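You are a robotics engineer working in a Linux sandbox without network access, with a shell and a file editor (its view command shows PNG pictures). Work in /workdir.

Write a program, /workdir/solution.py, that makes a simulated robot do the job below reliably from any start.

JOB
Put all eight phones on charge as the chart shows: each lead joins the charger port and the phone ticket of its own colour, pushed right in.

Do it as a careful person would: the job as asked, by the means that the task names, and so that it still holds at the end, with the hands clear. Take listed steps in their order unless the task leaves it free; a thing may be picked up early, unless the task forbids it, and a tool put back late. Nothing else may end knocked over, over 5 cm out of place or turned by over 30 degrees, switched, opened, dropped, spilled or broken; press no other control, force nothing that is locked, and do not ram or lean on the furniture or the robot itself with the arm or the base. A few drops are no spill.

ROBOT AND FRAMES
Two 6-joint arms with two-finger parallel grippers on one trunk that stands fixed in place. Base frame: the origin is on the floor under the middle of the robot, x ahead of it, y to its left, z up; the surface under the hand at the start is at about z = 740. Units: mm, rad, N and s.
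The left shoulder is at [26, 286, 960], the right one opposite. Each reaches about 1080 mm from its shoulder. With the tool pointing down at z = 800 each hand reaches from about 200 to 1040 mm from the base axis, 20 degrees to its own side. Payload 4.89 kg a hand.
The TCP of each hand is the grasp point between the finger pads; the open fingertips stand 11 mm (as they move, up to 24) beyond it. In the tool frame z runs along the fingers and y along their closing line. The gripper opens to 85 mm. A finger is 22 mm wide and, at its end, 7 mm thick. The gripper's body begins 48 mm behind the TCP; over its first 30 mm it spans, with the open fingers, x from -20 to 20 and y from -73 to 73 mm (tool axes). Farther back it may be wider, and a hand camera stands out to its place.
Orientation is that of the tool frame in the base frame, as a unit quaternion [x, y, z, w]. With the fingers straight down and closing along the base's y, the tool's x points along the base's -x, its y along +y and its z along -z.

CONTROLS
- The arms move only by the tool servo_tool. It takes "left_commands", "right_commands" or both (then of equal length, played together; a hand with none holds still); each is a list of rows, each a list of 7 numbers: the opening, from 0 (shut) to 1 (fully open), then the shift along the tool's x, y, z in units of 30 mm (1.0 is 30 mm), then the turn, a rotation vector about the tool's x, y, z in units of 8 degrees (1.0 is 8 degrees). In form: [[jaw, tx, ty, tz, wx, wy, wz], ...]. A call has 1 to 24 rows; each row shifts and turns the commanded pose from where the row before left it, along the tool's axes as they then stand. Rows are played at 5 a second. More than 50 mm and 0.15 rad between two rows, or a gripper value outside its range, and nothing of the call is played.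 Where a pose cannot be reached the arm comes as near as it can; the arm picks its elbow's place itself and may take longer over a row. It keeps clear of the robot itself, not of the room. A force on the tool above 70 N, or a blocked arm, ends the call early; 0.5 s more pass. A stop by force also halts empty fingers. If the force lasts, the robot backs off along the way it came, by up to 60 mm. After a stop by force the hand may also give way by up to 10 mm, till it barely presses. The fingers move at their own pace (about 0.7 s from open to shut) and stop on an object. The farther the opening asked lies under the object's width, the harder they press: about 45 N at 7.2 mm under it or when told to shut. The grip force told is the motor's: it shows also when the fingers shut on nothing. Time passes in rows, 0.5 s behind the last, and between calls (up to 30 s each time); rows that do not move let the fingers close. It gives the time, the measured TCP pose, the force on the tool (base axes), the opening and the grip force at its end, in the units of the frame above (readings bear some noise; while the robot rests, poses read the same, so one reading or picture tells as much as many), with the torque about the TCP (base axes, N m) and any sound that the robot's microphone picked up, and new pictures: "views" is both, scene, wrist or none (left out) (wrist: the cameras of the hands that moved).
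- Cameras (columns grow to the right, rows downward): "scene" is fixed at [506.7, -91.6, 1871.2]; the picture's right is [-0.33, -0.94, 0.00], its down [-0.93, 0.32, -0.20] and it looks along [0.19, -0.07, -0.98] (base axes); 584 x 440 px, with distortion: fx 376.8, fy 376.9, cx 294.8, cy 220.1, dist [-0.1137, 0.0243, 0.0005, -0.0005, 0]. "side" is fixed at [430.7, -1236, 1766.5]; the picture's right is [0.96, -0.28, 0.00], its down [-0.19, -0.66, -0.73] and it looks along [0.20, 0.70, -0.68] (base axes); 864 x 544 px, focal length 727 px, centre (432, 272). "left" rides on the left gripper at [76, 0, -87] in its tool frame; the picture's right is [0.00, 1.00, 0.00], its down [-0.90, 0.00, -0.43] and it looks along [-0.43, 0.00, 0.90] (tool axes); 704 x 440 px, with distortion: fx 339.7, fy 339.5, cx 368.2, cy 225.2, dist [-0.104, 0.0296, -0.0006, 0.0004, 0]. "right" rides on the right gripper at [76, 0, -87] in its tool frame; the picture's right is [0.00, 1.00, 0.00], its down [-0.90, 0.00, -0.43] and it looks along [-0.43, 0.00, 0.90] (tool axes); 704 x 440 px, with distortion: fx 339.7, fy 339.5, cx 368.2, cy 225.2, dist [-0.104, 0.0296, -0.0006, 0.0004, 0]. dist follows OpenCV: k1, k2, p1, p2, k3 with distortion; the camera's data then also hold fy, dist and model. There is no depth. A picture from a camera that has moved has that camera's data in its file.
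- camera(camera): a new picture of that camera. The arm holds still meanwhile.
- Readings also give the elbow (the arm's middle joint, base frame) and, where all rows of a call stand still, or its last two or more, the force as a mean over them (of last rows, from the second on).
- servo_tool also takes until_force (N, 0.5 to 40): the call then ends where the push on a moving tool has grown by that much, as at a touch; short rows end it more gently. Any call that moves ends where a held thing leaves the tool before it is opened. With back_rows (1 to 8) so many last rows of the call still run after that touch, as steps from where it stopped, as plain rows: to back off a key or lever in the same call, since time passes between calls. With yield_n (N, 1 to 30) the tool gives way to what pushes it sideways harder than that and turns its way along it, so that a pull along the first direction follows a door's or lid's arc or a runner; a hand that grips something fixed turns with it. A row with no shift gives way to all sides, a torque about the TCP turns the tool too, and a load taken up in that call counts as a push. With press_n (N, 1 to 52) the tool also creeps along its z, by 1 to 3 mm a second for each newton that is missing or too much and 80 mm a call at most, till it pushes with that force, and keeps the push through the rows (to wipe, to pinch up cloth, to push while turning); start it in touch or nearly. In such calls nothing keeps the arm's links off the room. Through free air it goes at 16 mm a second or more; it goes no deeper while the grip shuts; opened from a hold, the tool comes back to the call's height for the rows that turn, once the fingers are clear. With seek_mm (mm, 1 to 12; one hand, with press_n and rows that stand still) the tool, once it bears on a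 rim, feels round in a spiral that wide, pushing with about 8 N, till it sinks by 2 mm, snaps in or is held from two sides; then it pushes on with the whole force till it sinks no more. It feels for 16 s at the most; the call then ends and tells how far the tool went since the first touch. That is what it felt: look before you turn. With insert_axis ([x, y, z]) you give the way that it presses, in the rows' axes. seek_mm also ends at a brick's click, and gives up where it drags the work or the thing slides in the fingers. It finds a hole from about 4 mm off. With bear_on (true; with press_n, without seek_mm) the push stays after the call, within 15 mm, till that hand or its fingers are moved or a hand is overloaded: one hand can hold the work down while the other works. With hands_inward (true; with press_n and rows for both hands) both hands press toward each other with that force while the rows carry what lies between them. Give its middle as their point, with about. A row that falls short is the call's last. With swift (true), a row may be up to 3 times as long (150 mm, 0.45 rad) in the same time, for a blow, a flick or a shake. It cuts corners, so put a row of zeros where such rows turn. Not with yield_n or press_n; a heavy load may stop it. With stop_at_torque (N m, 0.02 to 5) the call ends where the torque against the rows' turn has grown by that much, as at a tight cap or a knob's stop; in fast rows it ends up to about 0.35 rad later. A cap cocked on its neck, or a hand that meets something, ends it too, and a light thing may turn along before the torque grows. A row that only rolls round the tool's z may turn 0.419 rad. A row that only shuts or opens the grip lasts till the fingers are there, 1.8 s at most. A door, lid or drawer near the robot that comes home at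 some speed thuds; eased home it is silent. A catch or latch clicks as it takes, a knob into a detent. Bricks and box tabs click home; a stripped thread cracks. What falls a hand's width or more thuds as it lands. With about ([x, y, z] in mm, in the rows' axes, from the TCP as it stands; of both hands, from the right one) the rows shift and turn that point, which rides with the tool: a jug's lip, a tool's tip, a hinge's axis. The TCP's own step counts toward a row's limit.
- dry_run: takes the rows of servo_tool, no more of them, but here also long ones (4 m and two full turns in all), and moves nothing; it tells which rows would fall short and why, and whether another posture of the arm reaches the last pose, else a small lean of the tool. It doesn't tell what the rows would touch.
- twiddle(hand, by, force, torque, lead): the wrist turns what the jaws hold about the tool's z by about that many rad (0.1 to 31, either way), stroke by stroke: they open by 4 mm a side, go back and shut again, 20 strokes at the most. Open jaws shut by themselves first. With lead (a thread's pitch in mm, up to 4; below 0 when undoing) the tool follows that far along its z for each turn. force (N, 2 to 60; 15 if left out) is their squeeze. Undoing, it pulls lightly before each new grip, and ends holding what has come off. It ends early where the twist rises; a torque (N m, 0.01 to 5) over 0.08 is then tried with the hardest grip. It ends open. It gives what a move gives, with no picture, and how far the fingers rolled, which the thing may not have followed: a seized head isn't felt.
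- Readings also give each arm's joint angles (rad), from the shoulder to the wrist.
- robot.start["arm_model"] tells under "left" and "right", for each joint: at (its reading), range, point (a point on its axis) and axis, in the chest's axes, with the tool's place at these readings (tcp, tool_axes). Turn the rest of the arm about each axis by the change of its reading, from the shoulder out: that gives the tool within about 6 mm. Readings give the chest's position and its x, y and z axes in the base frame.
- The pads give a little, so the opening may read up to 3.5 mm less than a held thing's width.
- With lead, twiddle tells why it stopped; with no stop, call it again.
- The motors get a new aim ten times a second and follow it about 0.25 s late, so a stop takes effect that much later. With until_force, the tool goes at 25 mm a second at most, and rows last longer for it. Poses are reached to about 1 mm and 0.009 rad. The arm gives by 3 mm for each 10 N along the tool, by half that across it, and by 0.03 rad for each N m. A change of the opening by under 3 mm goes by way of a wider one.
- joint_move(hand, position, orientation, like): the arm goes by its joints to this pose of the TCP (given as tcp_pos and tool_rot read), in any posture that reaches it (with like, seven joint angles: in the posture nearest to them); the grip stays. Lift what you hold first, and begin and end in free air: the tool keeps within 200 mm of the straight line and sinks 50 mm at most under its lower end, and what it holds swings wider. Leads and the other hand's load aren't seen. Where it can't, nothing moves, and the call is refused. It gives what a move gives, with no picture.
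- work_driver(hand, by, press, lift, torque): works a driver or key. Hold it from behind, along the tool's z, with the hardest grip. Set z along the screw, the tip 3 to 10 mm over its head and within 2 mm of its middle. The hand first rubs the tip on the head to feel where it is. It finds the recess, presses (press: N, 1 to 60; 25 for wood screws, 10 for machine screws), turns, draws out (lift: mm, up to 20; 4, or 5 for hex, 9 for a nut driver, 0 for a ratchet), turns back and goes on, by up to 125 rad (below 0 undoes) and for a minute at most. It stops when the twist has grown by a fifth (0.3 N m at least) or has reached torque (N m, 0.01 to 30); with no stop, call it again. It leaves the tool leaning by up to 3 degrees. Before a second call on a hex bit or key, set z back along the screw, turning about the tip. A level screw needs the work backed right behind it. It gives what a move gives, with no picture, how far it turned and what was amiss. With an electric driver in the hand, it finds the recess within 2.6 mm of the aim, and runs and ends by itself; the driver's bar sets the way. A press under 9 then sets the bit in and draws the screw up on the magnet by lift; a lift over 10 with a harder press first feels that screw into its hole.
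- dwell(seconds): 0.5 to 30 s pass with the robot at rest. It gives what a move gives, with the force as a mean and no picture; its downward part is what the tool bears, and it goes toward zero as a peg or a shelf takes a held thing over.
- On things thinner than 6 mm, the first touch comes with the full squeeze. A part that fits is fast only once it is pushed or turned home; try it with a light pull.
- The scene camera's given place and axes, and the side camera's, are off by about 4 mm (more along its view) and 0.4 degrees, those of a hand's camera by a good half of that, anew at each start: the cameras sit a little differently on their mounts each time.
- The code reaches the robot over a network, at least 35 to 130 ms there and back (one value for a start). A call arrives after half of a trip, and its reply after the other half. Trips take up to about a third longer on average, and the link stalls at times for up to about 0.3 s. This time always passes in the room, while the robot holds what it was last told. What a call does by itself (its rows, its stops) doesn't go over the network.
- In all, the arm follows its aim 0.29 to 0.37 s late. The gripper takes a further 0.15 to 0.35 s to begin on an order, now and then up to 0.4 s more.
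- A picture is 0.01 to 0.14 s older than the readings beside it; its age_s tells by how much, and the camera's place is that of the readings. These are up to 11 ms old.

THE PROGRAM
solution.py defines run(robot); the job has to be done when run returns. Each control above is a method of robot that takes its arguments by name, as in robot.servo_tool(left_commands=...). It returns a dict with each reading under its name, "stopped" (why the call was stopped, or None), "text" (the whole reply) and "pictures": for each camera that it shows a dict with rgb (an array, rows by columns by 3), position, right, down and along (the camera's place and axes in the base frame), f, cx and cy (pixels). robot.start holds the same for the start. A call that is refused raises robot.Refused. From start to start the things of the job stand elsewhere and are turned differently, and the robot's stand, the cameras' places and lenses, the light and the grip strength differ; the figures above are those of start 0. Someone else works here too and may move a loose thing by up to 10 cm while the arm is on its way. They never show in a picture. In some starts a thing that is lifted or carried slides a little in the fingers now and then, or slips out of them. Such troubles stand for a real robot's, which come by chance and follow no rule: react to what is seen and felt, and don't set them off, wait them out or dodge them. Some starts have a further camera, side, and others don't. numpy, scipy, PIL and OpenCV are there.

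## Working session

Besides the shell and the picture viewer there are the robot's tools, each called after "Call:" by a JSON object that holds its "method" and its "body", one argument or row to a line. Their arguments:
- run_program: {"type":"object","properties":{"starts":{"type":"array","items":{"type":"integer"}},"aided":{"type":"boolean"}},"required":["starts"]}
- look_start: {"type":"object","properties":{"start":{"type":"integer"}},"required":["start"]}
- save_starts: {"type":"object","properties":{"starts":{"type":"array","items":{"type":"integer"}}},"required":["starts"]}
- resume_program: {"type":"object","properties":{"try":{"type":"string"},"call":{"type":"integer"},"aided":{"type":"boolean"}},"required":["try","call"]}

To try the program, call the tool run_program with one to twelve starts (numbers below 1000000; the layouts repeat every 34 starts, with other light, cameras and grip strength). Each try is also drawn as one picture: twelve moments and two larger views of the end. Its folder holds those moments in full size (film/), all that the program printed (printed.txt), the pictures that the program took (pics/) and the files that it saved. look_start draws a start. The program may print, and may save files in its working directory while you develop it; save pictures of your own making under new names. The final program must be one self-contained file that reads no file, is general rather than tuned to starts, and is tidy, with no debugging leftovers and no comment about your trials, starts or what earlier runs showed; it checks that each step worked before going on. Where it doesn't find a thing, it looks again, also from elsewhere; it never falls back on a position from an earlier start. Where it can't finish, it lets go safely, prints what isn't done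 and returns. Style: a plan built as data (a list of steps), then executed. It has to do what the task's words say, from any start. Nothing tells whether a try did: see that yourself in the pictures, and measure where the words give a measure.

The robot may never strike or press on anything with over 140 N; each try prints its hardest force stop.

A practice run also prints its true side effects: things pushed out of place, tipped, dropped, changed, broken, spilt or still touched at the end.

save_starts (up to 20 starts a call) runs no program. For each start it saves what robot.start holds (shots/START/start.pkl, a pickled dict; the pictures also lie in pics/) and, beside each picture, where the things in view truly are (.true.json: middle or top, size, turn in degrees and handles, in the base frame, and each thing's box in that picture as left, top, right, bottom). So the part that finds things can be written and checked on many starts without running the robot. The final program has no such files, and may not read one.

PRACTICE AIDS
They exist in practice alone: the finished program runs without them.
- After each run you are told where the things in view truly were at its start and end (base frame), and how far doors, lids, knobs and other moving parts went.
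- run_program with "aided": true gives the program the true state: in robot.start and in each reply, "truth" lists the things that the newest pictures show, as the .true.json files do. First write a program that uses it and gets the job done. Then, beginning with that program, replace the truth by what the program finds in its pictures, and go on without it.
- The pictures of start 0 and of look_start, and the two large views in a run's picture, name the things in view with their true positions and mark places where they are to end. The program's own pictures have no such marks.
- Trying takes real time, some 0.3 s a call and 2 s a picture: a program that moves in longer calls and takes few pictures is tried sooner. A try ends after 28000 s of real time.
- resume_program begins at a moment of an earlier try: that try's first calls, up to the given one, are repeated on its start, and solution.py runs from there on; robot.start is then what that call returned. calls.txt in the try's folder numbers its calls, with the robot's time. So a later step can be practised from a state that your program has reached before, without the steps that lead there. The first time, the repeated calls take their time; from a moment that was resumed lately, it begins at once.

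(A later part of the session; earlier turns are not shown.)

```bash
cd /workdir && wc -l dev/p*.py && cat dev/p1_base.py
```

```text
  355 dev/p1_base.py
  356 dev/p2_plug.py
   59 dev/p3_phone.py
  164 dev/p4_arm.py
  829 dev/p5_job.py
 1763 total
"""Puts eight phones on charge: each lead goes from the charger port to the phone of its colour.

Units are mm, degrees and N. A hand's pose is (x, y, z, heading, lean, roll): the fingers point
down, the camera rides behind them, and a held plug points along the heading.
"""
from collections import Counter, namedtuple
from functools import cache
from itertools import product

import cv2
import numpy as np
from scipy.optimize import least_squares
from scipy.spatial.transform import Rotation

HANDS = ("left", "right")
COLOURS = ("red", "orange", "yellow", "green", "blue", "purple", "pink", "white")  # ports, from the left
HUES = {"red": (348, 374), "orange": (14, 43), "yellow": (43, 80), "green": (90, 175),
        "blue": (195, 248), "purple": (248, 294), "pink": (294, 348)}

# The charger and the rack, from the middle of the row of ports; x is the way in.
PORT_PITCH = 45.0
PORT_HEIGHT = 30.0
FRONT_LABEL = (28.0, 22.0)
TOP_LABEL = (28.0, 25.0)
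TOP_LABEL_AT = (15.45, 20.1)
CHARGER_BOX = np.array([[0.0, -187.0, -30.0], [55.0, 187.0, 20.0]])
RACK_BOX = np.array([[79.0, -316.0, 28.0], [250.0, 316.0, 52.0]])
TABLE_FRONT = -283.0
TABLE_SIDE = 640.0
PHONE_FACE = 80.0
SOCKET_HEIGHT = {"flat": 40.3, "round": 43.3}
TICKETS = {"flat": ((93.0, 111.0), 45.0), "round": ((144.0, 152.0), 51.0)}    # x range and z, by the phone's socket
TICKET_WIDTH = 33
SOCKET_SIZE = {"usb": (13.2, 5.7), "flat": (9.6, 3.6), "round": (4.6, 4.6)}

# A plug's body (length, width, thickness, corner radius) and the length of its metal tip.
Shape = namedtuple("Shape", "length width thick corner tip")
SHAPES = {"usb": Shape(22.0, 16.0, 8.0, 2.0, 9.0), "flat": Shape(20.0, 12.0, 6.5, 2.5, 7.0),
          "round": Shape(22.0, 9.0, 9.0, 2.5, 14.0)}
SLEEVE = (10.0, 2.9, 2.1)   # length and radii of the sleeve between body and cable
CABLE_RADIUS = 1.8

FINGER_REACH = 23.7     # fingertips beyond the TCP when nearly shut
FINGER_WIDTH = 22.0
FINGER_THICK = 7.0
FULL_OPENING = 85.0
CAMERA_AT = (-75.7, 0.0, 87.4)      # from the TCP, with x along the heading and z up
FINGER_ROW = 255        # the fingers hide nothing above this row of a hand's picture
GRIP_BACK = 17.5        # the fingers' middle behind a plug's front face
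TRAVEL_HEIGHT = 135.0   # of the TCP over the table; the fingers then clear all leads and phones

# A lead that is held by one plug.
FLIGHT_HEIGHT = 400.0   # of that plug, for the other to hang clear of everything
TOUCH_HEIGHT = 290.0    # of that plug, for the other to rest on the table
HANG = (-80.0, 14.0)    # the hanging plug is this far ahead, and this far to the side that the lead bends to
CURL = 45.0             # a landed plug turns this far to that side
STRETCH = 243.0         # with its plugs this far apart a lead lies still and flat
LAID = np.array([[40, 0], [0, 0], [-30, 0], [-70, -30], [-120, -70], [-170, -50], [-215, -15], [-STRETCH, 0]])  # its course then
LOOP_ROOM = (160.0, 85.0)   # a finished lead's loop needs this much before the charger and beside its sockets
UP = np.array([0.0, 0.0, 1.0])


class Trouble(Exception):
    """A step didn't work this time."""


class Stuck(Trouble):
    """A plug can't be taken where it lies."""


# ---------------------------------------------------------------- geometry

def attitude(heading, lean=0.0, roll=0.0):
    """Axes of a thing that points along the heading with its nose raised by lean."""
    return Rotation.from_euler("ZYX", [heading, -lean, roll], degrees=True).as_matrix()


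def tool_axes(pose):
    return attitude(*pose[3:6]) * [-1.0, 1.0, -1.0]


def angles_of(axes):
    heading, dip, roll = Rotation.from_matrix(axes).as_euler("ZYX", degrees=True)
    return np.array([heading, -dip, roll])


def wrap(angle):
    return (angle + 180.0) % 360.0 - 180.0


def unit(vectors):
    return vectors / np.maximum(np.linalg.norm(vectors, axis=-1, keepdims=True), 1e-9)


def sample(image, pixels):
    """The image's values at an array of (column, row) places; zero outside it."""
    flat = pixels.reshape(-1, pixels.shape[-2], 2).astype(np.float32)
    values = cv2.remap(image, flat[..., 0], flat[..., 1], cv2.INTER_LINEAR)
    return values.reshape(pixels.shape[:-1] + image.shape[2:])


def ramp(values, low, high):
    return np.clip((values - low) / (high - low), 0.0, 1.0)


def disc(diameter):
    return cv2.getStructuringElement(cv2.MORPH_ELLIPSE, (diameter, diameter))


# ---------------------------------------------------------------- pictures

class View:
    """A picture with the camera that took it."""

    def __init__(self, picture, mount=None):
        self.rgb = np.asarray(picture["rgb"], np.float32)
        self.size = np.array(self.rgb.shape[1::-1])
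        self.focal = np.array([picture["f"], picture.get("fy", picture["f"])])
        self.centre = np.array([picture["cx"], picture["cy"]])
        self.dist = np.array(picture.get("dist", np.zeros(5)), float)
        self.told_place = np.array(picture["position"], float)
        told = np.array([picture["right"], picture["down"], picture["along"]], float).T
        self.told_axes = Rotation.from_matrix(told).as_matrix()
        self.remount(np.zeros(6) if mount is None else mount)
        self.maps = {}
        self.grey = self.table_colour()

    def remount(self, mount):
        """Corrects the told pose by a shift (mm) and a turn (0.01 rad) in the camera's axes."""
        self.place = self.told_place + self.told_axes @ mount[:3]
        self.axes = self.told_axes @ Rotation.from_rotvec(mount[3:] / 100).as_matrix()
        return self

    def project(self, points):
        local = (np.asarray(points, float) - self.place) @ self.axes
        depth = np.maximum(local[..., 2], 1.0)
        x, y = local[..., 0] / depth, local[..., 1] / depth
        k1, k2, p1, p2, k3 = self.dist
        r = np.minimum(x * x + y * y, 4.0)
        scale = 1 + r * (k1 + r * (k2 + r * k3))
        bent = np.stack([x * scale + 2 * p1 * x * y + p2 * (r + 2 * x * x),
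                         y * scale + p1 * (r + 2 * y * y) + 2 * p2 * x * y], -1)
        return bent * self.focal + self.centre

    def inside(self, pixels, margin=3):
        return ((pixels > margin) & (pixels < self.size - 1 - margin)).all(-1)

    def table_colour(self):
        """The colour of the grey table, which fills most of the brighter part of a picture."""
        pixels = self.rgb[:int(0.62 * self.size[1]):4, ::4].reshape(-1, 3)
        top = pixels.max(1)
        plain = pixels[top - pixels.min(1) < 0.22 * top]
        if len(plain) < 100:
            plain = pixels
        level = plain.sum(1)
        return np.median(plain[level >= 0.7 * np.percentile(level, 85)], 0)

    def tones(self):
        """Hue, chroma, saturation and lightness, with the table as a neutral grey of lightness 1."""
        if "tones" not in self.maps:
            light, grey = (-np.log(1 - values / 262) for values in (cv2.GaussianBlur(self.rgb, (0, 0), 0.6), self.grey))
            even = ((1 - np.exp(-light * grey.mean() / grey)) / (1 - np.exp(-grey.mean()))).astype(np.float32)
            top, bottom = even.max(2), even.min(2)
            hue = cv2.cvtColor(even, cv2.COLOR_RGB2HSV)[..., 0]
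            self.maps["tones"] = hue, top - bottom, (top - bottom) / (top + 0.12), even.mean(2)
        return self.maps["tones"]

    def hue_match(self, colour):
        low, high = HUES[colour]
        return ramp((high - low) / 2 - np.abs(wrap(self.tones()[0] - (low + high) / 2)), -3, 3)

    def whiteness(self):
        """White is what is brighter than the table round it, or a thin bright line between its own shadows."""
        _, _, saturation, level = self.tones()
        light = -np.log(1 - np.minimum(level * float(self.grey.mean()) / 262, 0.98))
        filled = cv2.morphologyEx(light, cv2.MORPH_CLOSE, disc(11))
        usual = cv2.medianBlur(np.clip(60 * filled, 1, 255).astype(np.uint8), 71) / 60
        floor = cv2.blur(cv2.morphologyEx(light, cv2.MORPH_OPEN, disc(45)), (15, 15))
        bright = ramp(light / np.maximum(floor, usual), 1.16, 1.38) * ramp(saturation, 0.16, 0.09)
        ridge = cv2.morphologyEx(light, cv2.MORPH_TOPHAT, disc(9)) / (light + 0.05)
        thin = ramp(ridge, 0.09, 0.17) * ramp(light / usual, 0.85, 1.0) * ramp(cv2.dilate(saturation, disc(9)), 0.13, 0.07)
        return np.maximum(bright, thin) * ramp(level, 0.45, 0.65)

    def likeness(self, colour):
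        """How much each pixel looks like that colour, from 0 to 1."""
        if colour not in self.maps:
            full = 0.18 if colour == "pink" else 0.34
            like = self.whiteness() if colour == "white" else self.hue_match(colour) * ramp(self.tones()[2], 0.3 * full, full)
            self.maps[colour] = like.astype(np.float32)
        return self.maps[colour]

    def signal(self, colour):
        """An image that falls steeply at the outline of a thing of that colour."""
        if (colour, "signal") not in self.maps:
            _, chroma, saturation, level = self.tones()
            if colour == "white":
                signal = 0.8 * np.sqrt(np.maximum(level - chroma, 0.0)) * ramp(saturation, 0.4, 0.15)
            else:
                gain = 1.5 if colour == "pink" else 1.0
                signal = gain * self.hue_match(colour) * np.maximum(np.sqrt(chroma * saturation) - 0.03, 0.0)
            self.maps[colour, "signal"] = signal.astype(np.float32)
        return self.maps[colour, "signal"]


def level_grid(x_range, y_range, z, step):
    """Points of a level rectangle, with x down the rows and y along the columns."""
    x, y = np.meshgrid(np.arange(*x_range, step), np.arange(*y_range, step), indexing="ij")
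    return np.stack([x, y, np.full_like(x, z, dtype=float)], -1)


def image_normals(view, points, outward, along):
    """Pixels of edge points, and the edges' outward normals in the picture."""
    pixels = view.project(points)
    tangent = unit(view.project(points + 0.1 * along) - pixels)
    normals = tangent[:, ::-1] * [-1, 1]
    side = ((view.project(points + 0.1 * outward) - pixels) * normals).sum(1)
    return pixels, normals * np.sign(side)[:, None]


def peak(values, places):
    """Place and height of each row's highest value, between the samples."""
    best = np.clip(values.argmax(1), 1, len(places) - 2)
    before, at, after = (values[np.arange(len(best)), best + shift] for shift in (-1, 0, 1))
    shift = np.clip(0.5 * (before - after) / np.minimum(before - 2 * at + after, -1e-6), -1, 1)
    return places[best] + shift * (places[1] - places[0]), at


def falling_edges(image, pixels, normals, reach):
    """How far along each normal the image falls most steeply, and by how much a pixel."""
    steps = np.arange(-reach - 1, reach + 1.01, 0.25)
    profile = sample(image, pixels[:, None] + steps[:, None] * normals[:, None])
    return peak(profile[:, :-4] - profile[:, 4:], steps[2:-2])


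# ---------------------------------------------------------------- the charger

class Site:
    """The charger's frame."""

    def __init__(self, x, y, z, heading):
        self.origin = np.array([x, y, z], float)
        self.heading = float(heading)
        self.axes = attitude(heading)
        self.table = z - PORT_HEIGHT
        self.boxes = {"charger": CHARGER_BOX, "rack": RACK_BOX}     # and each plug that is in its socket

    def to_base(self, local):
        return np.asarray(local, float) @ self.axes.T + self.origin

    def to_local(self, points):
        return (np.asarray(points, float) - self.origin) @ self.axes

    def local_pose(self, pose):
        return np.r_[self.to_local(pose[:3]), pose[3] - self.heading, 0.0, 0.0]

    def pose(self, x, y, height, heading=0.0, lean=0.0):
        """A hand's pose at a height over the table."""
        return np.r_[self.to_base([x, y, height - PORT_HEIGHT]), self.heading + heading, lean, 0.0]

    def room_round(self, points):
        """The least distance of the points from the charger, the rack and the plugs in them."""
        local = self.to_local(points)
        return min(np.linalg.norm(np.maximum(np.maximum(low - local, local - high), 0), axis=-1).min()
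                   for low, high in self.boxes.values())

    def hides(self, eye, points):
        """Which points those things cover for that eye."""
        start = self.to_local(eye)
        way = self.to_local(points) - start
        way = np.where(np.abs(way) < 1e-6, 1e-6, way)
        hidden = False
        for box in self.boxes.values():
            low, high = (box[0] - start) / way, (box[1] - start) / way
            enter, leave = np.minimum(low, high).max(-1), np.maximum(low, high).min(-1)
            hidden = hidden | (enter < leave) & (enter < 1) & (leave > 0)
        return hidden


def port_y(colour):
    return (3.5 - COLOURS.index(colour)) * PORT_PITCH


def spot_charger(views, table):
    """The rough place of the row of coloured labels on the charger's top, or None."""
    step = 3.0
    grid = level_grid((450, 1100), (-750, 550), table + PORT_HEIGHT + TOP_LABEL_AT[1], step)
    pixels = [view.project(grid) for view in views]
    patches = {}
    for colour in HUES:
        seen = [cv2.blur(sample(view.likeness(colour), at), (7, 7)) for view, at in zip(views, pixels)]
        patches[colour] = 0.7 * np.max(seen, 0) + 0.3 * np.mean(seen, 0)
    best, site = 3.5, None
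    for heading in np.arange(-20, 20.1, 1.0):
        axes = attitude(heading)
        score = 0
        for colour, patch in patches.items():
            dx, dy, _ = axes @ [TOP_LABEL_AT[0], port_y(colour), 0] / step
            score = score + cv2.warpAffine(patch, np.float32([[1, 0, -dy], [0, 1, -dx]]), patch.shape[::-1])
        cell = np.unravel_index(score.argmax(), score.shape)
        if score[cell] > best:
            best, site = score[cell], Site(*grid[cell][:2], table + PORT_HEIGHT, heading)
    return site


def rectangle_edges(width, height, corner, step):
    """Rows of (a, b, outward a, outward b) along the straight parts of a rectangle."""
    rows = []
    for sign in (-1, 1):
        for a in np.linspace(corner - width / 2, width / 2 - corner, int((width - 2 * corner) / step) + 1):
            rows.append((a, sign * height / 2, 0, sign))
        for b in np.linspace(corner - height / 2, height / 2 - corner, int((height - 2 * corner) / step) + 1):
            rows.append((sign * width / 2, b, sign, 0))
    return np.array(rows, float)


def label_edges():
    """Points, outward normals and tangents of the edges of the charger's labels."""
    parts = []
    for size, second, (x, z) in ((FRONT_LABEL, UP, (0, 0)), (TOP_LABEL, np.eye(3)[0], TOP_LABEL_AT)):
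        edges = rectangle_edges(*size, 4.0, 4.0)
        plane = np.array([[0.0, 1.0, 0.0], second])
        for colour in COLOURS:
            parts.append([edges[:, :2] @ plane + [x, port_y(colour), z], edges[:, 2:] @ plane, edges[:, :1:-1] @ plane])
    return [np.vstack(part) for part in zip(*parts)]


def fit_charger(views, site):
    """Fits the charger and the hand cameras' mounts to the labels' edges.

    views maps each hand to its pictures. Gives the site, the mounts and the share of edges that agree.
    """
    points, outward, along = label_edges()
    hands = list(views)
    pairs = [(4 + 6 * index, view, view.rgb.sum(2)) for index, hand in enumerate(hands) for view in views[hand]]
    guess = np.r_[site.origin, site.heading, np.zeros(6 * len(hands))]
    height = site.origin[2]
    for reach in (14, 10, 6, 3, 2, 1.5):
        site = Site(*guess[:4])
        found = []
        for at, view, light in pairs:
            pixels, normals = image_normals(view.remount(guess[at:at + 6]), site.to_base(points),
                                            outward @ site.axes.T, along @ site.axes.T)
            offset, fall = falling_edges(light, pixels, normals, reach)
            good = (fall > 20) & (np.abs(offset) < reach) & view.inside(pixels, reach + 2)
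            found.append((good, (pixels + offset[:, None] * normals)[good], normals[good]))

        def misfit(x):
            placed = Site(*x[:4]).to_base(points)
            gaps = [((view.remount(x[at:at + 6]).project(placed[good]) - target) * normals).sum(1)
                    for (at, view, _), (good, target, normals) in zip(pairs, found)]
            return np.concatenate(gaps + [[3.0 * (x[2] - height)], x[4:] * np.tile([.2, .2, .2, .8, .8, .8], len(hands))])

        guess = least_squares(misfit, guess, loss="cauchy", f_scale=reach / 4, max_nfev=12).x
    agree = np.mean(np.abs(misfit(guess)) < 0.6)
    return Site(*guess[:4]), {hand: guess[4 + 6 * i:10 + 6 * i] for i, hand in enumerate(hands)}, agree
```

```bash
cd /workdir && cat dev/p2_plug.py
```

```text
# ---------------------------------------------------------------- the plugs
# A plug's pose is (x, y, z, heading, lean, roll) of the middle of its body's front face.

def ring(x, width, thick, corner):
    """Points round a rounded rectangle across a plug's axis."""
    turn = np.radians((np.arange(4)[:, None] * 90 + np.arange(0, 91, 30)).ravel())
    quarter = np.repeat([[1, 1], [-1, 1], [-1, -1], [1, -1]], 4, 0)
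    points = quarter * [width / 2 - corner, thick / 2 - corner] + corner * np.c_[np.cos(turn), np.sin(turn)]
    return np.c_[np.full(len(points), x), points]


def solids(kind):
    """Corner points of a plug's body and of its sleeve."""
    shape = SHAPES[kind]
    length, wide, narrow = SLEEVE
    body = [ring(x, shape.width, shape.thick, shape.corner) for x in (-0.2, 0.2 - shape.length)]
    sleeve = [ring(-shape.length - back, 2 * radius, 2 * radius, radius) for back, radius in ((0, wide), (length, narrow))]
    return np.vstack(body), np.vstack(sleeve)


def placed(pose, points):
    return np.asarray(points, float) @ attitude(*pose[3:6]).T + pose[:3]


def outline(view, kind, pose, spacing=1.2):
    """Points (in the plug's axes) on the plug's outline in a picture, and its normals there."""
    hulls = []
    for corners in solids(kind):
        pixels = view.project(placed(pose, corners)).astype(np.float32)
        order = cv2.convexHull(pixels, returnPoints=False).ravel()
        hulls.append((corners[order], pixels[order]))
    points, normals = [], []
    for index, (corners, pixels) in enumerate(hulls):
        ahead = np.roll(np.arange(len(corners)), -1)
        run = np.r_[0, np.cumsum(np.linalg.norm(pixels[ahead] - pixels, axis=1))]
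        apart = spacing * view.focal[0] / np.linalg.norm(pose[:3] - view.place)
        at = np.arange(0, run[-1], max(apart, run[-1] / 200))
        edge = np.searchsorted(run, at, "right") - 1
        part = ((at - run[edge]) / np.maximum(np.diff(run)[edge], 1e-6))[:, None]
        on = corners[edge] * (1 - part) + corners[ahead][edge] * part
        seen = pixels[edge] * (1 - part) + pixels[ahead][edge] * part
        normal = unit(pixels[ahead] - pixels)[edge][:, ::-1] * [1, -1]
        normal *= np.sign(((seen - pixels.mean(0)) * normal).sum(1))[:, None]
        free = np.array([cv2.pointPolygonTest(hulls[1 - index][1], (float(u), float(v)), True) < -0.6 * apart
                         for u, v in seen], bool)
        free &= on[:, 0] > 0.3 - SHAPES[kind].length - SLEEVE[0]
        points.append(on[free])
        normals.append(normal[free])
    return np.vstack(points), np.vstack(normals)


def edge_strength(fall):
    return np.clip((fall - 0.008) / 0.03, 0.0, 1.0)


def fit_plug(views, colour, kind, start, spread, reaches=(4.0, 2.5, 1.5), table=None, front=0.0):
    """Fits a plug's pose to its outline in the pictures; gives the pose and the share of the outline that agrees.

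    spread tells how far the pose may be from start, along the plug's own axes. So many mm of its front are left out.
    """
    pose = start = np.array(start, float)
    axes, body = attitude(*start[3:]), solids(kind)[0]
    for reach in reaches:
        found, count = [], 0
        for view in views:
            points, normals = outline(view, kind, pose)
            points, normals = (part[points[:, 0] < -front] for part in (points, normals))
            pixels = view.project(placed(pose, points))
            offset, fall = falling_edges(view.signal(colour), pixels, normals, reach)
            weight = edge_strength(fall) * (np.abs(offset) < reach) * view.inside(pixels)
            found.append((view, points, pixels + offset[:, None] * normals, normals, weight))
            count += view.inside(pixels).sum()

        def gaps(x):
            return [((view.project(placed(x, points)) - target) * normals).sum(1) for view, points, target, normals, _ in found]

        def misfit(x):
            scale = max(0.5, reach / 3)
            soft = [0.8 * weight * np.sign(gap) * scale * np.sqrt(np.log1p((gap / scale) ** 2))
                    for gap, (*_, weight) in zip(gaps(x), found)]
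            prior = np.r_[(x[:3] - start[:3]) @ axes, x[3:] - start[3:]] / spread
            resting = []
            if table is not None:
                lift = placed(x, body)[:, 2].min() - table
                resting = [4 * lift if lift < 0 else np.sqrt(2 * np.log1p((lift / 0.4) ** 2))]
            return np.concatenate(soft + [prior, resting])

        pose = least_squares(misfit, pose, x_scale=[1, 1, 1, 3, 3, 6], diff_step=None, max_nfev=12).x
    agree = sum((weight * (np.abs(gap) < 1.0)).sum() for gap, (*_, weight) in zip(gaps(pose), found))
    return pose, agree / max(count, 20)


def silhouette_kernel(kind, heading, slope, size):
    """A lying plug as it shows on a map of 1 mm cells, and the length of its outline."""
    shape, fine = SHAPES[kind], 4
    kernel = np.zeros((size * fine, size * fine), np.uint8)
    back = -shape.length - SLEEVE[0]
    cable = np.vstack([ring(x, 2 * CABLE_RADIUS, 2 * CABLE_RADIUS, CABLE_RADIUS) for x in (back, back - 4)])
    for corners in (*solids(kind), cable):
        points = (corners + [shape.length / 2, 0, 0]) @ attitude(heading).T
        cells = (points[:, :2] + points[:, 2:] * slope + size / 2) * fine - 0.5
        cv2.fillConvexPoly(kernel, cv2.convexHull(np.round(cells[:, ::-1]).astype(np.int32)), 255)
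    length = cv2.arcLength(cv2.findContours(kernel, cv2.RETR_EXTERNAL, cv2.CHAIN_APPROX_TC89_L1)[0][0], True) / fine
    return cv2.resize(kernel.astype(np.float32) / 255, (size, size), interpolation=cv2.INTER_AREA), length


def best_lie(view, colour, kind, spot):
    """The pose of a lying plug near the spot whose outline best follows the picture's edges, and its score."""
    size, slack = 61, 11
    half = size // 2 + slack
    grid = level_grid((spot[0] - half, spot[0] + half + 0.5), (spot[1] - half, spot[1] + half + 0.5), spot[2], 1.0)
    signal = cv2.GaussianBlur(sample(view.signal(colour), view.project(grid)), (0, 0), 0.7)
    down, across = np.gradient(signal)
    steep = np.hypot(down, across) + 1e-6
    edge = edge_strength(steep * 0.7) / steep
    outflow = -(np.gradient(down * edge, axis=0) + np.gradient(across * edge, axis=1)).astype(np.float32)
    slope = (spot[:2] - view.place[:2]) / (view.place[2] - spot[2])
    best = (-1.0, None)
    for heading in range(-180, 180, 9):
        kernel, length = silhouette_kernel(kind, heading, slope, size)
        _, score, _, (column, row) = cv2.minMaxLoc(cv2.matchTemplate(outflow, kernel, cv2.TM_CCORR) / length)
        if score > best[0]:
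            middle = spot + [row - slack, column - slack, 0]
            best = (score, np.r_[middle + attitude(heading)[:, 0] * SHAPES[kind].length / 2, heading, 0.0, 0.0])
    return best[1], best[0]


def body_colours(view, kind, pose):
    """The mean likeness of the plug's body to each colour."""
    shape = SHAPES[kind]
    x, y = np.meshgrid(np.linspace(1 - shape.length, -1, 12), np.linspace(0.7 - shape.width / 2, shape.width / 2 - 0.7, 9))
    pixels = view.project(placed(pose, np.stack([x, y, np.zeros_like(x)], -1)))
    return {colour: float(sample(view.likeness(colour), pixels).mean()) for colour in COLOURS}


def shows_colour(view, colour, kind, pose):
    shares = body_colours(view, kind, pose)
    if colour == "white":
        return shares.pop("white") > 0.4 and sum(shares.values()) < 0.22 and shares["pink"] < 0.1
    return shares[colour] > (0.2 if colour == "pink" else 0.6)


Sighting = namedtuple("Sighting", "pose score")


def middle_of(pose, kind):
    return placed(pose, [-SHAPES[kind].length / 2, 0, 0])


def resting_poses(site, kind, pose):
    """A plug at that place and heading as it lies flat and, unless it is round, as it stands on its edge."""
    shape = SHAPES[kind]
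    return [np.r_[pose[:2], site.table + height / 2, pose[3], 0, roll]
            for height, roll in ((shape.thick, 0), (shape.width, 90))[:1 if kind == "round" else 2]]


def on_edge(pose):
    return abs(wrap(2 * pose[5])) > 100


def tilt_of(pose):
    """How far a plug is rolled from lying flat, or from standing on its edge."""
    return wrap(2 * pose[5] - 180 * on_edge(pose)) / 2


def upright_sides(kind, pose):
    """How far apart those sides of a plug are that stand upright."""
    return SHAPES[kind].thick if on_edge(pose) else SHAPES[kind].width


def open_table(view, site, grid):
    """Which points just over the table a picture shows well."""
    local = site.to_local(grid)
    shown = view.inside(view.project(grid), 6) & (local[..., 0] > TABLE_FRONT - 45) & (local[..., 0] < 220)
    shown &= np.linalg.norm(grid - view.place, axis=-1) < min(560, 1.7 * (view.place[2] - site.table))
    shown &= (local[..., 0] < PHONE_FACE - 20) | (np.abs(local[..., 1]) > RACK_BOX[1, 1] + 25)
    return shown & ~site.hides(view.place, grid)


def spot_plugs(view, site, colour, kind, near=None, radius=400):
    """The plugs of that colour and kind that seem to lie on the table in a picture, the best first."""
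    centre = view.place if near is None else near
    grid = level_grid(centre[0] + np.array([-radius, radius]), centre[1] + np.array([-radius, radius]), site.table + 4, 2.0)
    pixels = view.project(grid)
    bulk = cv2.GaussianBlur(sample(view.likeness(colour), pixels) * open_table(view, site, grid), (0, 0), 2.0)
    if colour == "white":
        level = sample(view.tones()[3], pixels)
        bulk *= level / (cv2.blur(level, (25, 25)) + 0.2)
    lies = []
    for _ in range(12 if colour == "white" else 6):
        _, height, _, (column, row) = cv2.minMaxLoc(bulk)
        if height < 0.35:
            break
        cv2.circle(bulk, (column, row), 8, 0.0, -1)
        lies.append(Sighting(*best_lie(view, colour, kind, grid[row, column])))
    found = []
    for pose, score in sorted(lies, key=lambda lie: -lie.score)[:4]:
        new = all(np.linalg.norm(pose[:2] - other.pose[:2]) > 10 for other in found)
        if score > 0.35 and new and open_table(view, site, middle_of(pose, kind)):
            fits = []
            for start in resting_poses(site, kind, pose):
                if not fits or fits[0].score < 0.7:
                    fits.append(Sighting(*fit_plug([view], colour, kind, start, (4, 4, 0.5, 8, 3, 5), (2.5, 1.5))))
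            pose, agree = max(fits, key=lambda fit: fit.score - 0.1 * on_edge(fit.pose))
            if shows_colour(view, colour, kind, pose):
                found.append(Sighting(pose, (score + agree) / 2))
    return sorted(found, key=lambda sighting: -sighting.score)


def raised_to_match(view, other, colour, kind, pose):
    """The pose, slid along the line of sight of one picture to where it fits the other best."""
    sight = view.place - middle_of(pose, kind)
    shifts = np.arange(0, 90, 1.0)[:, None] * sight / sight[2]
    points, normals = outline(other, kind, pose)
    pixels = other.project(placed(pose, points) + shifts[:, None])
    fall = sample(other.signal(colour), pixels - 2 * normals) - sample(other.signal(colour), pixels + 2 * normals)
    score = np.clip(fall / 0.15, -0.5, 1.0).mean(1) - 0.001 * shifts[:, 2]
    return pose + np.r_[shifts[score.argmax()], 0, 0, 0]


def measure_plug(views, site, colour, kind, near, radius=45):
    """The pose in space of the plug near a spot, from two close pictures. It lies flat unless they show otherwise."""
    best = Sighting(None, 0.0)
    for view, other in (views, views[::-1]):
        for sighting in spot_plugs(view, site, colour, kind, near, radius)[:2]:
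            starts = resting_poses(site, kind, sighting.pose)
            fits = [Sighting(*fit_plug(views, colour, kind, starts[0], (5, 5, 0.02, 10, 0.05, 0.05)))]
            for start in starts if fits[0].score < 0.85 else ():
                start = raised_to_match(view, other, colour, kind, start)
                pose, agree = fit_plug(views, colour, kind, start, (5, 5, 6, 10, 12, 20), (5.0, 3.5, 2.5, 1.5), site.table)
                fits.append(Sighting(pose * [1, 1, 1, 1, 1, kind != "round"], agree - 0.12))
            for fit in fits:
                if fit.score > best.score and any(shows_colour(each, colour, kind, fit.pose) for each in views):
                    best = fit
            if best.score > 0.7:
                return best
    return best


def looks_seated(views, colour, kind, home):
    """Whether the pictures show a plug of that colour at that pose, neither drawn back from it nor askew.

    The plug's front doesn't count, for it blends with its own mirror image round the socket.
    """
    middle = middle_of(home, kind)
    views = sorted(views, key=lambda view: np.linalg.norm(view.place - middle))[:2]
    starts = [np.r_[placed(home, [-back, 0, 0]), home[3:]] for back in (0, 3.5, 7)]
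    fits = [Sighting(*fit_plug(views, colour, kind, start, (4, 1, 0.3, 4, 0.5, 0.5), front=4.0)) for start in starts]
    pose, agree = max(fits, key=lambda fit: fit.score + 0.05 * (fit is fits[0]))
    back = (middle - middle_of(pose, kind)) @ attitude(home[3])[:, 0]
    share = max(body_colours(view, kind, pose)[colour] for view in views)
    log('inspect', colour, kind, back, agree, share, pose[3] - home[3])  #D
    true = back < (1.3 if kind == "usb" else 0.9) and abs(pose[3] - home[3]) < 3
    return share > 0.2 and agree > 0.2 and (true or agree < 0.4)


# ---------------------------------------------------------------- the cables

def leads_through(views, points, colours=COLOURS, spared=None):
    """How surely a lead of those colours runs through each point: it has to show there in every picture.

    spared is the kind and pose of a plug that doesn't count.
    """
    seen = []
    for view in views:
        pixels, counts = view.project(points), np.ones(view.size[::-1], np.float32)
        for corners in solids(spared[0]) if spared else ():
            hull = cv2.convexHull(np.round(view.project(placed(spared[1], corners))).astype(np.int32))
            cv2.polylines(cv2.fillConvexPoly(counts, hull, 0.0), [hull], True, 0.0, 5)
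        seen.append([sample(view.likeness(colour) * counts, pixels) for colour in colours])
    return np.min(seen, 0).max(0)


def crowding(views, grid, spared=None):
    """How much lies at each point of a level grid, with the leads that hang over it counting less."""
    heights, weights = (0, 10, 19, 28, 37, 46, 55), (1.0, 0.4, 0.3, 0.3, 0.2, 0.2, 0.2)
    return sum(weight * leads_through(views, grid + height * UP, spared=spared) for height, weight in zip(heights, weights))


def cable_stretches(views, site, colour, near):
    """Poses on fairly straight and level stretches of a lead round a spot, heading toward that spot."""
    found = []
    for height in np.arange(2.0, 75.0, 3.0):
        grid = level_grid(near[0] + np.array([-170, 130]), near[1] + np.array([-170, 170]), site.table + height, 1.5)
        points = grid[leads_through(views, grid, [colour]) > 0.5]
        found.append(points[~np.any([site.hides(view.place, points) for view in views], 0)])
    points = np.vstack(found)
    stretches = []
    for point in points[np.unique(np.round(points / 7), axis=0, return_index=True)[1]]:
        around = points[np.linalg.norm(points - point, axis=1) < 13]
        if len(around) < 20:
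            continue
        middle = around.mean(0)
        spread, axes = np.linalg.eigh(np.cov(around.T * [[1], [1], [0.5]]))
        along = axes[:, 2] * np.sign(axes[:2, 2] @ (near - middle)[:2] + 1e-9)
        if spread[2] > 30 and spread[1] < 6 and abs(along[2]) < 0.3:
            stretches.append(np.r_[middle, np.degrees(np.arctan2(along[1], along[0])), 0, 0])
    return stretches


class TableMap:
    """Where the leads lie, as wide pictures show them. Places and poses are in the site's frame."""

    CELL = 2.0

    def __init__(self, site):
        self.site = site
        self.grid = level_grid((TABLE_FRONT + 5, 90.0), (-TABLE_SIDE, TABLE_SIDE), 3 - PORT_HEIGHT, self.CELL)
        self.leads = {colour: np.zeros(self.grid.shape[:2], np.float32) for colour in COLOURS}

    def update(self, views):
        """Takes each place that the pictures show from the nearest of them, and drops stray specks of colour."""
        points, nearest = self.site.to_base(self.grid), np.full(self.grid.shape[:2], 1.6)
        for view in views:
            pixels = view.project(points)
            slant = np.linalg.norm(points - view.place, axis=-1) / (view.place[2] - self.site.table)
            shown = open_table(view, self.site, points) & (pixels[..., 1] < FINGER_ROW) & (slant < nearest)
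            nearest[shown] = slant[shown]
            for colour, lead in self.leads.items():
                lead[shown] = sample(view.likeness(colour), pixels)[shown]
        for lead in self.leads.values():
            labels = cv2.connectedComponents(cv2.dilate((lead > 0.4).astype(np.uint8), disc(7)))[1]
            areas = np.bincount(labels.ravel(), (lead > 0.4).ravel())
            lead *= (areas > max(0.25 * areas.max(), 30))[labels]

    def course(self, colour):
        """The places that a lead runs through."""
        return self.grid[self.leads[colour] > 0.4]

    def at(self, image, places):
        """The values of a map at an array of places."""
        return sample(image, (places[..., 1::-1] - self.grid[0, 0, 1::-1]) / self.CELL)

    def clutter(self, colours):
        """A map of how near those leads are: about 1 on a cable, and 0.1 at 40 mm from it."""
        leads = sum((self.leads[colour] for colour in colours), np.zeros(self.grid.shape[:2], np.float32))
        return 12 * cv2.GaussianBlur(leads, (0, 0), 18 / self.CELL)

    def area(self, colour, pose, x_range, y_range):
        """How many square mm of a lead lie within a rectangle at a pose."""
        return self.at(self.leads[colour], placed(pose, level_grid(x_range, y_range, 0.0, self.CELL))).sum() * self.CELL ** 2

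    def bend_side(self, colour, plug):
        """1 if the lead comes back on the left of its plug, and -1 if on the right."""
        left, right = (self.area(colour, plug, (-80, 20), y_range) for y_range in ((12, 70), (-70, -12)))
        return 1.0 if left > right else -1.0

    def lies_over(self, upper, lower):
        """Whether one lead breaks the other's line."""
        places = self.grid[self.leads[upper] - self.leads[lower] > 0.6]
        if not len(places):
            return False
        lines = np.array([np.outer([-11, -7, 7, 11], attitude(heading)[:, 0]) for heading in range(0, 180, 10)])
        return bool(self.at(self.leads[lower], places[:, None] + lines.reshape(-1, 3)).reshape(-1, 4).min(1).max() > 0.45)
```

```bash
cd /workdir && cat dev/p3_phone.py dev/p4_arm.py
```

```text
# ---------------------------------------------------------------- the phones

Socket = namedtuple("Socket", "place kind")     # place is the middle of its mouth, in the site's frame


def rim_contrast(views, site, kind, places):
    """How much a bright rim stands out round a dark hole at each of the places."""
    if kind == "round":
        turn = np.arange(12) * np.pi / 6
        edges = np.c_[np.cos(turn), np.sin(turn), np.cos(turn), np.sin(turn)] * [*np.divide(SOCKET_SIZE[kind], 2), 1, 1]
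    else:
        edges = rectangle_edges(*SOCKET_SIZE[kind], 0.8, 1.0)
    rim, hole = (np.insert(edges[:, :2] + out * edges[:, 2:], 0, 0.0, 1) for out in (0.4, -0.6))
    total = 0
    for view in views:
        light = np.sqrt(view.rgb.mean(2))
        bright, dark = (sample(light, view.project(site.to_base(places[:, None] + part))) for part in (rim, hole))
        total = total + np.clip(bright - dark, -3, 3).mean(1)
    return total / len(views)


def fit_socket(views, site, socket, reach):
    """The socket as the pictures show it within reach of where it was thought to be, and how clearly."""
    mouth = site.to_base(socket.place)
    views = [view for view in views if view.inside(view.project(mouth), 15)
             and np.linalg.norm(mouth - view.place) < 330 and (mouth - view.place) @ site.axes[:, 0] > 60]
    if not views:
        return socket, 0.0
    place = socket.place
    for span, step in ((np.array(reach, float), 0.5), (np.minimum(reach, 0.4), 0.2)):
        steps = [np.arange(-side, side + 0.01, step) for side in span]
        places = place + np.stack(np.meshgrid(*steps), -1).reshape(-1, 3)
        contrast = rim_contrast(views, site, socket.kind, places)
        place = places[contrast.argmax()]
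    return Socket(place, socket.kind), contrast.max()


def find_phone(views, site, colour, others):
    """The socket of the phone with a ticket of that colour; others are the sockets of the phones already found."""
    y_range = (-420.0, 420.0)
    ys = np.arange(*y_range, 1.0)
    free = np.all([np.abs(ys - socket.place[1]) > 50 for socket in others], 0)
    ticket = np.r_[np.full(6, -0.5 / 12), np.full(TICKET_WIDTH, 1 / TICKET_WIDTH), np.full(6, -0.5 / 12)]
    options = []
    for kind, (x_range, z) in TICKETS.items():
        strip = site.to_base(level_grid(x_range, y_range, z, 1.0))
        shown = np.max([np.convolve(sample(view.likeness(colour), view.project(strip)).mean(0), ticket, "same")
                        for view in views], 0) * free
        rough = Socket(np.array([PHONE_FACE, ys[shown.argmax()], SOCKET_HEIGHT[kind]]), kind)
        if shown.max() > 0.4:
            socket, contrast = fit_socket(views, site, rough, (3, 6, 0))
            options.append((shown.max() * contrast, socket))
    log('phone', colour, [(round(float(q), 2), s.kind, s.place.round(1).tolist()) for q, s in options])  #D
    quality, socket = max(options, key=lambda option: option[0], default=(0, None))
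    if quality < 0.4:
        raise Trouble(f"the {colour} phone wasn't found")
    return socket


# ---------------------------------------------------------------- the arms

Hold = namedtuple("Hold", "offset lean")    # a plug's front face from the TCP, and the hand's lean against it


def hand_for(plug, hold):
    """The hand's pose that brings a held plug to that pose."""
    angles = np.array([plug[3], plug[4] + hold.lean, 0.0])
    return np.r_[plug[:3] - attitude(*angles) @ hold.offset, angles]


def plug_in_hand(hand, hold):
    return np.r_[placed(hand, hold.offset), hand[3], hand[4] - hold.lean, hand[5]]


def hold_at(lean, depth=3.0, back=GRIP_BACK):
    """The hold with the fingertips that deep beyond the plug's axis."""
    return Hold(attitude(0, -lean) @ [back, 0, 0] - (FINGER_REACH - depth) * UP, lean)


def raised(pose, height):
    return np.asarray(pose, float) + np.r_[height * UP, 0, 0, 0]


def rolled(pose, plug, angle):
    """A pose, turned by that angle round a plug's axis."""
    turn = Rotation.from_rotvec(angle * attitude(*plug[3:5])[:, 0], degrees=True).as_matrix()
    heading, lean, roll = angles_of(turn @ attitude(*pose[3:]))
    return np.r_[plug[:3] + turn @ (pose[:3] - plug[:3]), pose[3] + wrap(heading - pose[3]), lean, roll]


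def backed(pose, distance):
    """A hand's pose, drawn back along its fingers."""
    return np.r_[placed(pose, distance * UP), pose[3:]]


def steps_between(start, end, step, turn):
    way = end - start
    count = int(np.ceil(max(np.linalg.norm(way[:3]) / step, np.linalg.norm(way[3:]) / turn, 1e-6)))
    return [start + way * (index + 1) / count for index in range(count)]


def gripper_hull(opening):
    """Points on the outside of the gripper and its camera, in the hand's axes."""
    gap = opening / 2
    heights, half_widths, half_lengths = zip((0, gap + 7, 11), (30, gap + 9, 11), (37, gap + 15, 13), (45, gap + 28, 19),
                                             (52, gap + 32, 20), (92, 66, 20), (110, 66, 38))
    points = [[x * np.interp(z, heights, half_lengths), y * np.interp(z, heights, half_widths), z - FINGER_REACH]
              for z in range(0, 111, 5) for x in (-1, 0, 1) for y in (-1, -0.5, 0, 0.5, 1)]
    return np.array(points + [[x, y, 70.0] for x in (-95, -60) for y in (-25, 0, 25)])


class Arm:
    """One arm, moved through lists of poses."""

    def __init__(self, robot, hand, sounds):
        self.robot, self.hand, self.sounds = robot, hand, sounds
        self.reading = robot.start
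        self.opening = FULL_OPENING
        self.mount = np.zeros(6)
        self.side = 1.0 if hand == "left" else -1.0
        model = robot.start["arm_model"][hand]
        joints = np.array(model["point"], float)
        self.shoulder = joints[0] + robot.start["chest position"]
        self.span = np.linalg.norm(joints[3] - joints[0]) + np.linalg.norm(joints[4] - joints[3])
        self.offset = np.linalg.norm(joints[5] - joints[4])
        along = np.array(model["tool_axes"][2], float)
        self.tool_length = (model["tcp"] - joints[5]) @ along
        self.wrist = np.linalg.norm(np.cross(joints[6] - joints[5], along))
        self.roll_limit = np.degrees(model["range"][6][1])
        self.rest = np.r_[self.shoulder + [400, self.side * 200, 70], 0, 0, 0]

    def read(self, name):
        return np.array(self.reading[f"{self.hand}_{name}"], float)

    @property
    def pose(self):
        angles = angles_of(Rotation.from_quat(self.read("tool_rot")).as_matrix() * [-1.0, 1.0, -1.0])
        joints = self.read("joint angles")
        wound = self.side * np.degrees(joints[6] - joints[0])
        angles[0] = wound + wrap(angles[0] - wound)
        return np.r_[self.read("tcp_pos"), angles]

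    def stretch(self, pose):
        """How many mm the arm has to spare at that pose, and the bearing of its plane."""
        along = tool_axes(pose)[:, 2]
        wrist = pose[:3] - self.tool_length * along - self.shoulder
        bearing = np.arctan2(wrist[1], wrist[0]) + self.side * np.arcsin(min(1, self.offset / np.hypot(*wrist[:2])))
        normal = np.array([-np.sin(bearing), np.cos(bearing), 0.0])
        link = wrist - self.wrist * unit(np.cross(along, normal))
        return self.span - np.linalg.norm(link - normal * (link @ normal)), np.degrees(bearing)

    def reaches(self, pose):
        return self.stretch(pose)[0] > 12

    def nearest(self, pose):
        """The pose, drawn toward the shoulder and turned as far as is needed to reach it."""
        pose = np.array(pose, float)
        while not self.reaches(pose):
            pose[:2] += 2 * unit(self.shoulder[:2] - pose[:2])
        bearing = self.stretch(pose)[1]
        pose[3] = bearing + np.clip(pose[3] - bearing, 9 - self.roll_limit, self.roll_limit - 9)
        return pose

    def attains(self, pose):
        return np.allclose(self.nearest(pose), pose)

    def unwound(self, pose):
        """The same pose, with its heading counted the way that the wrist turns to it."""
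        bearing = self.stretch(pose)[1]
        return np.r_[pose[:3], bearing + wrap(pose[3] - bearing), pose[4:]]

    def note(self, reply):
        if reply.get("heard"):
            self.sounds.append(str(reply["heard"]))
        return reply

    def play(self, rows, **options):
        """Plays rows of shifts and turns with the present opening; tells whether they ran to the end."""
        rows = [[float(self.opening / FULL_OPENING)] + [float(value) for value in row] for row in rows]
        for first in range(0, len(rows), 24):
            self.reading = self.note(self.robot.servo_tool(**{f"{self.hand}_commands": rows[first:first + 24]}, **options))
            if self.reading["stopped"]:
                return False
        return True

    def move(self, *poses, step=45.0, turn=8.2, rest=1, **options):
        """Goes through the poses, in lines as straight as its reach allows; tells whether nothing stopped it."""
        way, rows = [self.pose], []
        for pose in poses:
            for between in steps_between(way[-1], self.nearest(pose), step, turn):
                way += steps_between(way[-1], self.nearest(between), 49.0, 8.4)
        for start, end in zip(way, way[1:]):
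            axes = tool_axes(start)
            twist = Rotation.from_matrix(axes.T @ tool_axes(end)).as_rotvec(degrees=True)
            rows.append(np.r_[axes.T @ (end - start)[:3] / 30, twist / 8])
        return self.play(rows + [np.zeros(6)] * rest, **options)

    def go(self, *poses, **options):
        """Like move, but it has to arrive."""
        if not self.move(*poses, **options):
            raise Trouble(f"the {self.hand} hand was {self.reading['stopped'][:120]}")
        if np.linalg.norm(self.pose[:3] - self.nearest(poses[-1])[:3]) > 12:
            raise Trouble(f"the {self.hand} hand didn't arrive")

    def travel(self, pose, level):
        """Goes to a pose, keeping above that level on the way."""
        start = self.pose
        way = [raised(start, level - start[2])] if start[2] < level - 5 else []
        way += [raised(pose, level - pose[2])] if pose[2] < level - 5 else []
        self.go(*way, pose)

    def grip(self, opening):
        """Opens or shuts the fingers; gives the opening that they reach."""
        self.opening = opening
        self.play([np.zeros(6)])
        return float(self.read("grip_width"))

    def look(self):
        """A picture, placed by the hand's own pose."""
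        picture = self.note(self.robot.camera(camera=self.hand))["pictures"][self.hand]
        return View(dict(picture, position=placed(self.pose, CAMERA_AT)), self.mount)
```

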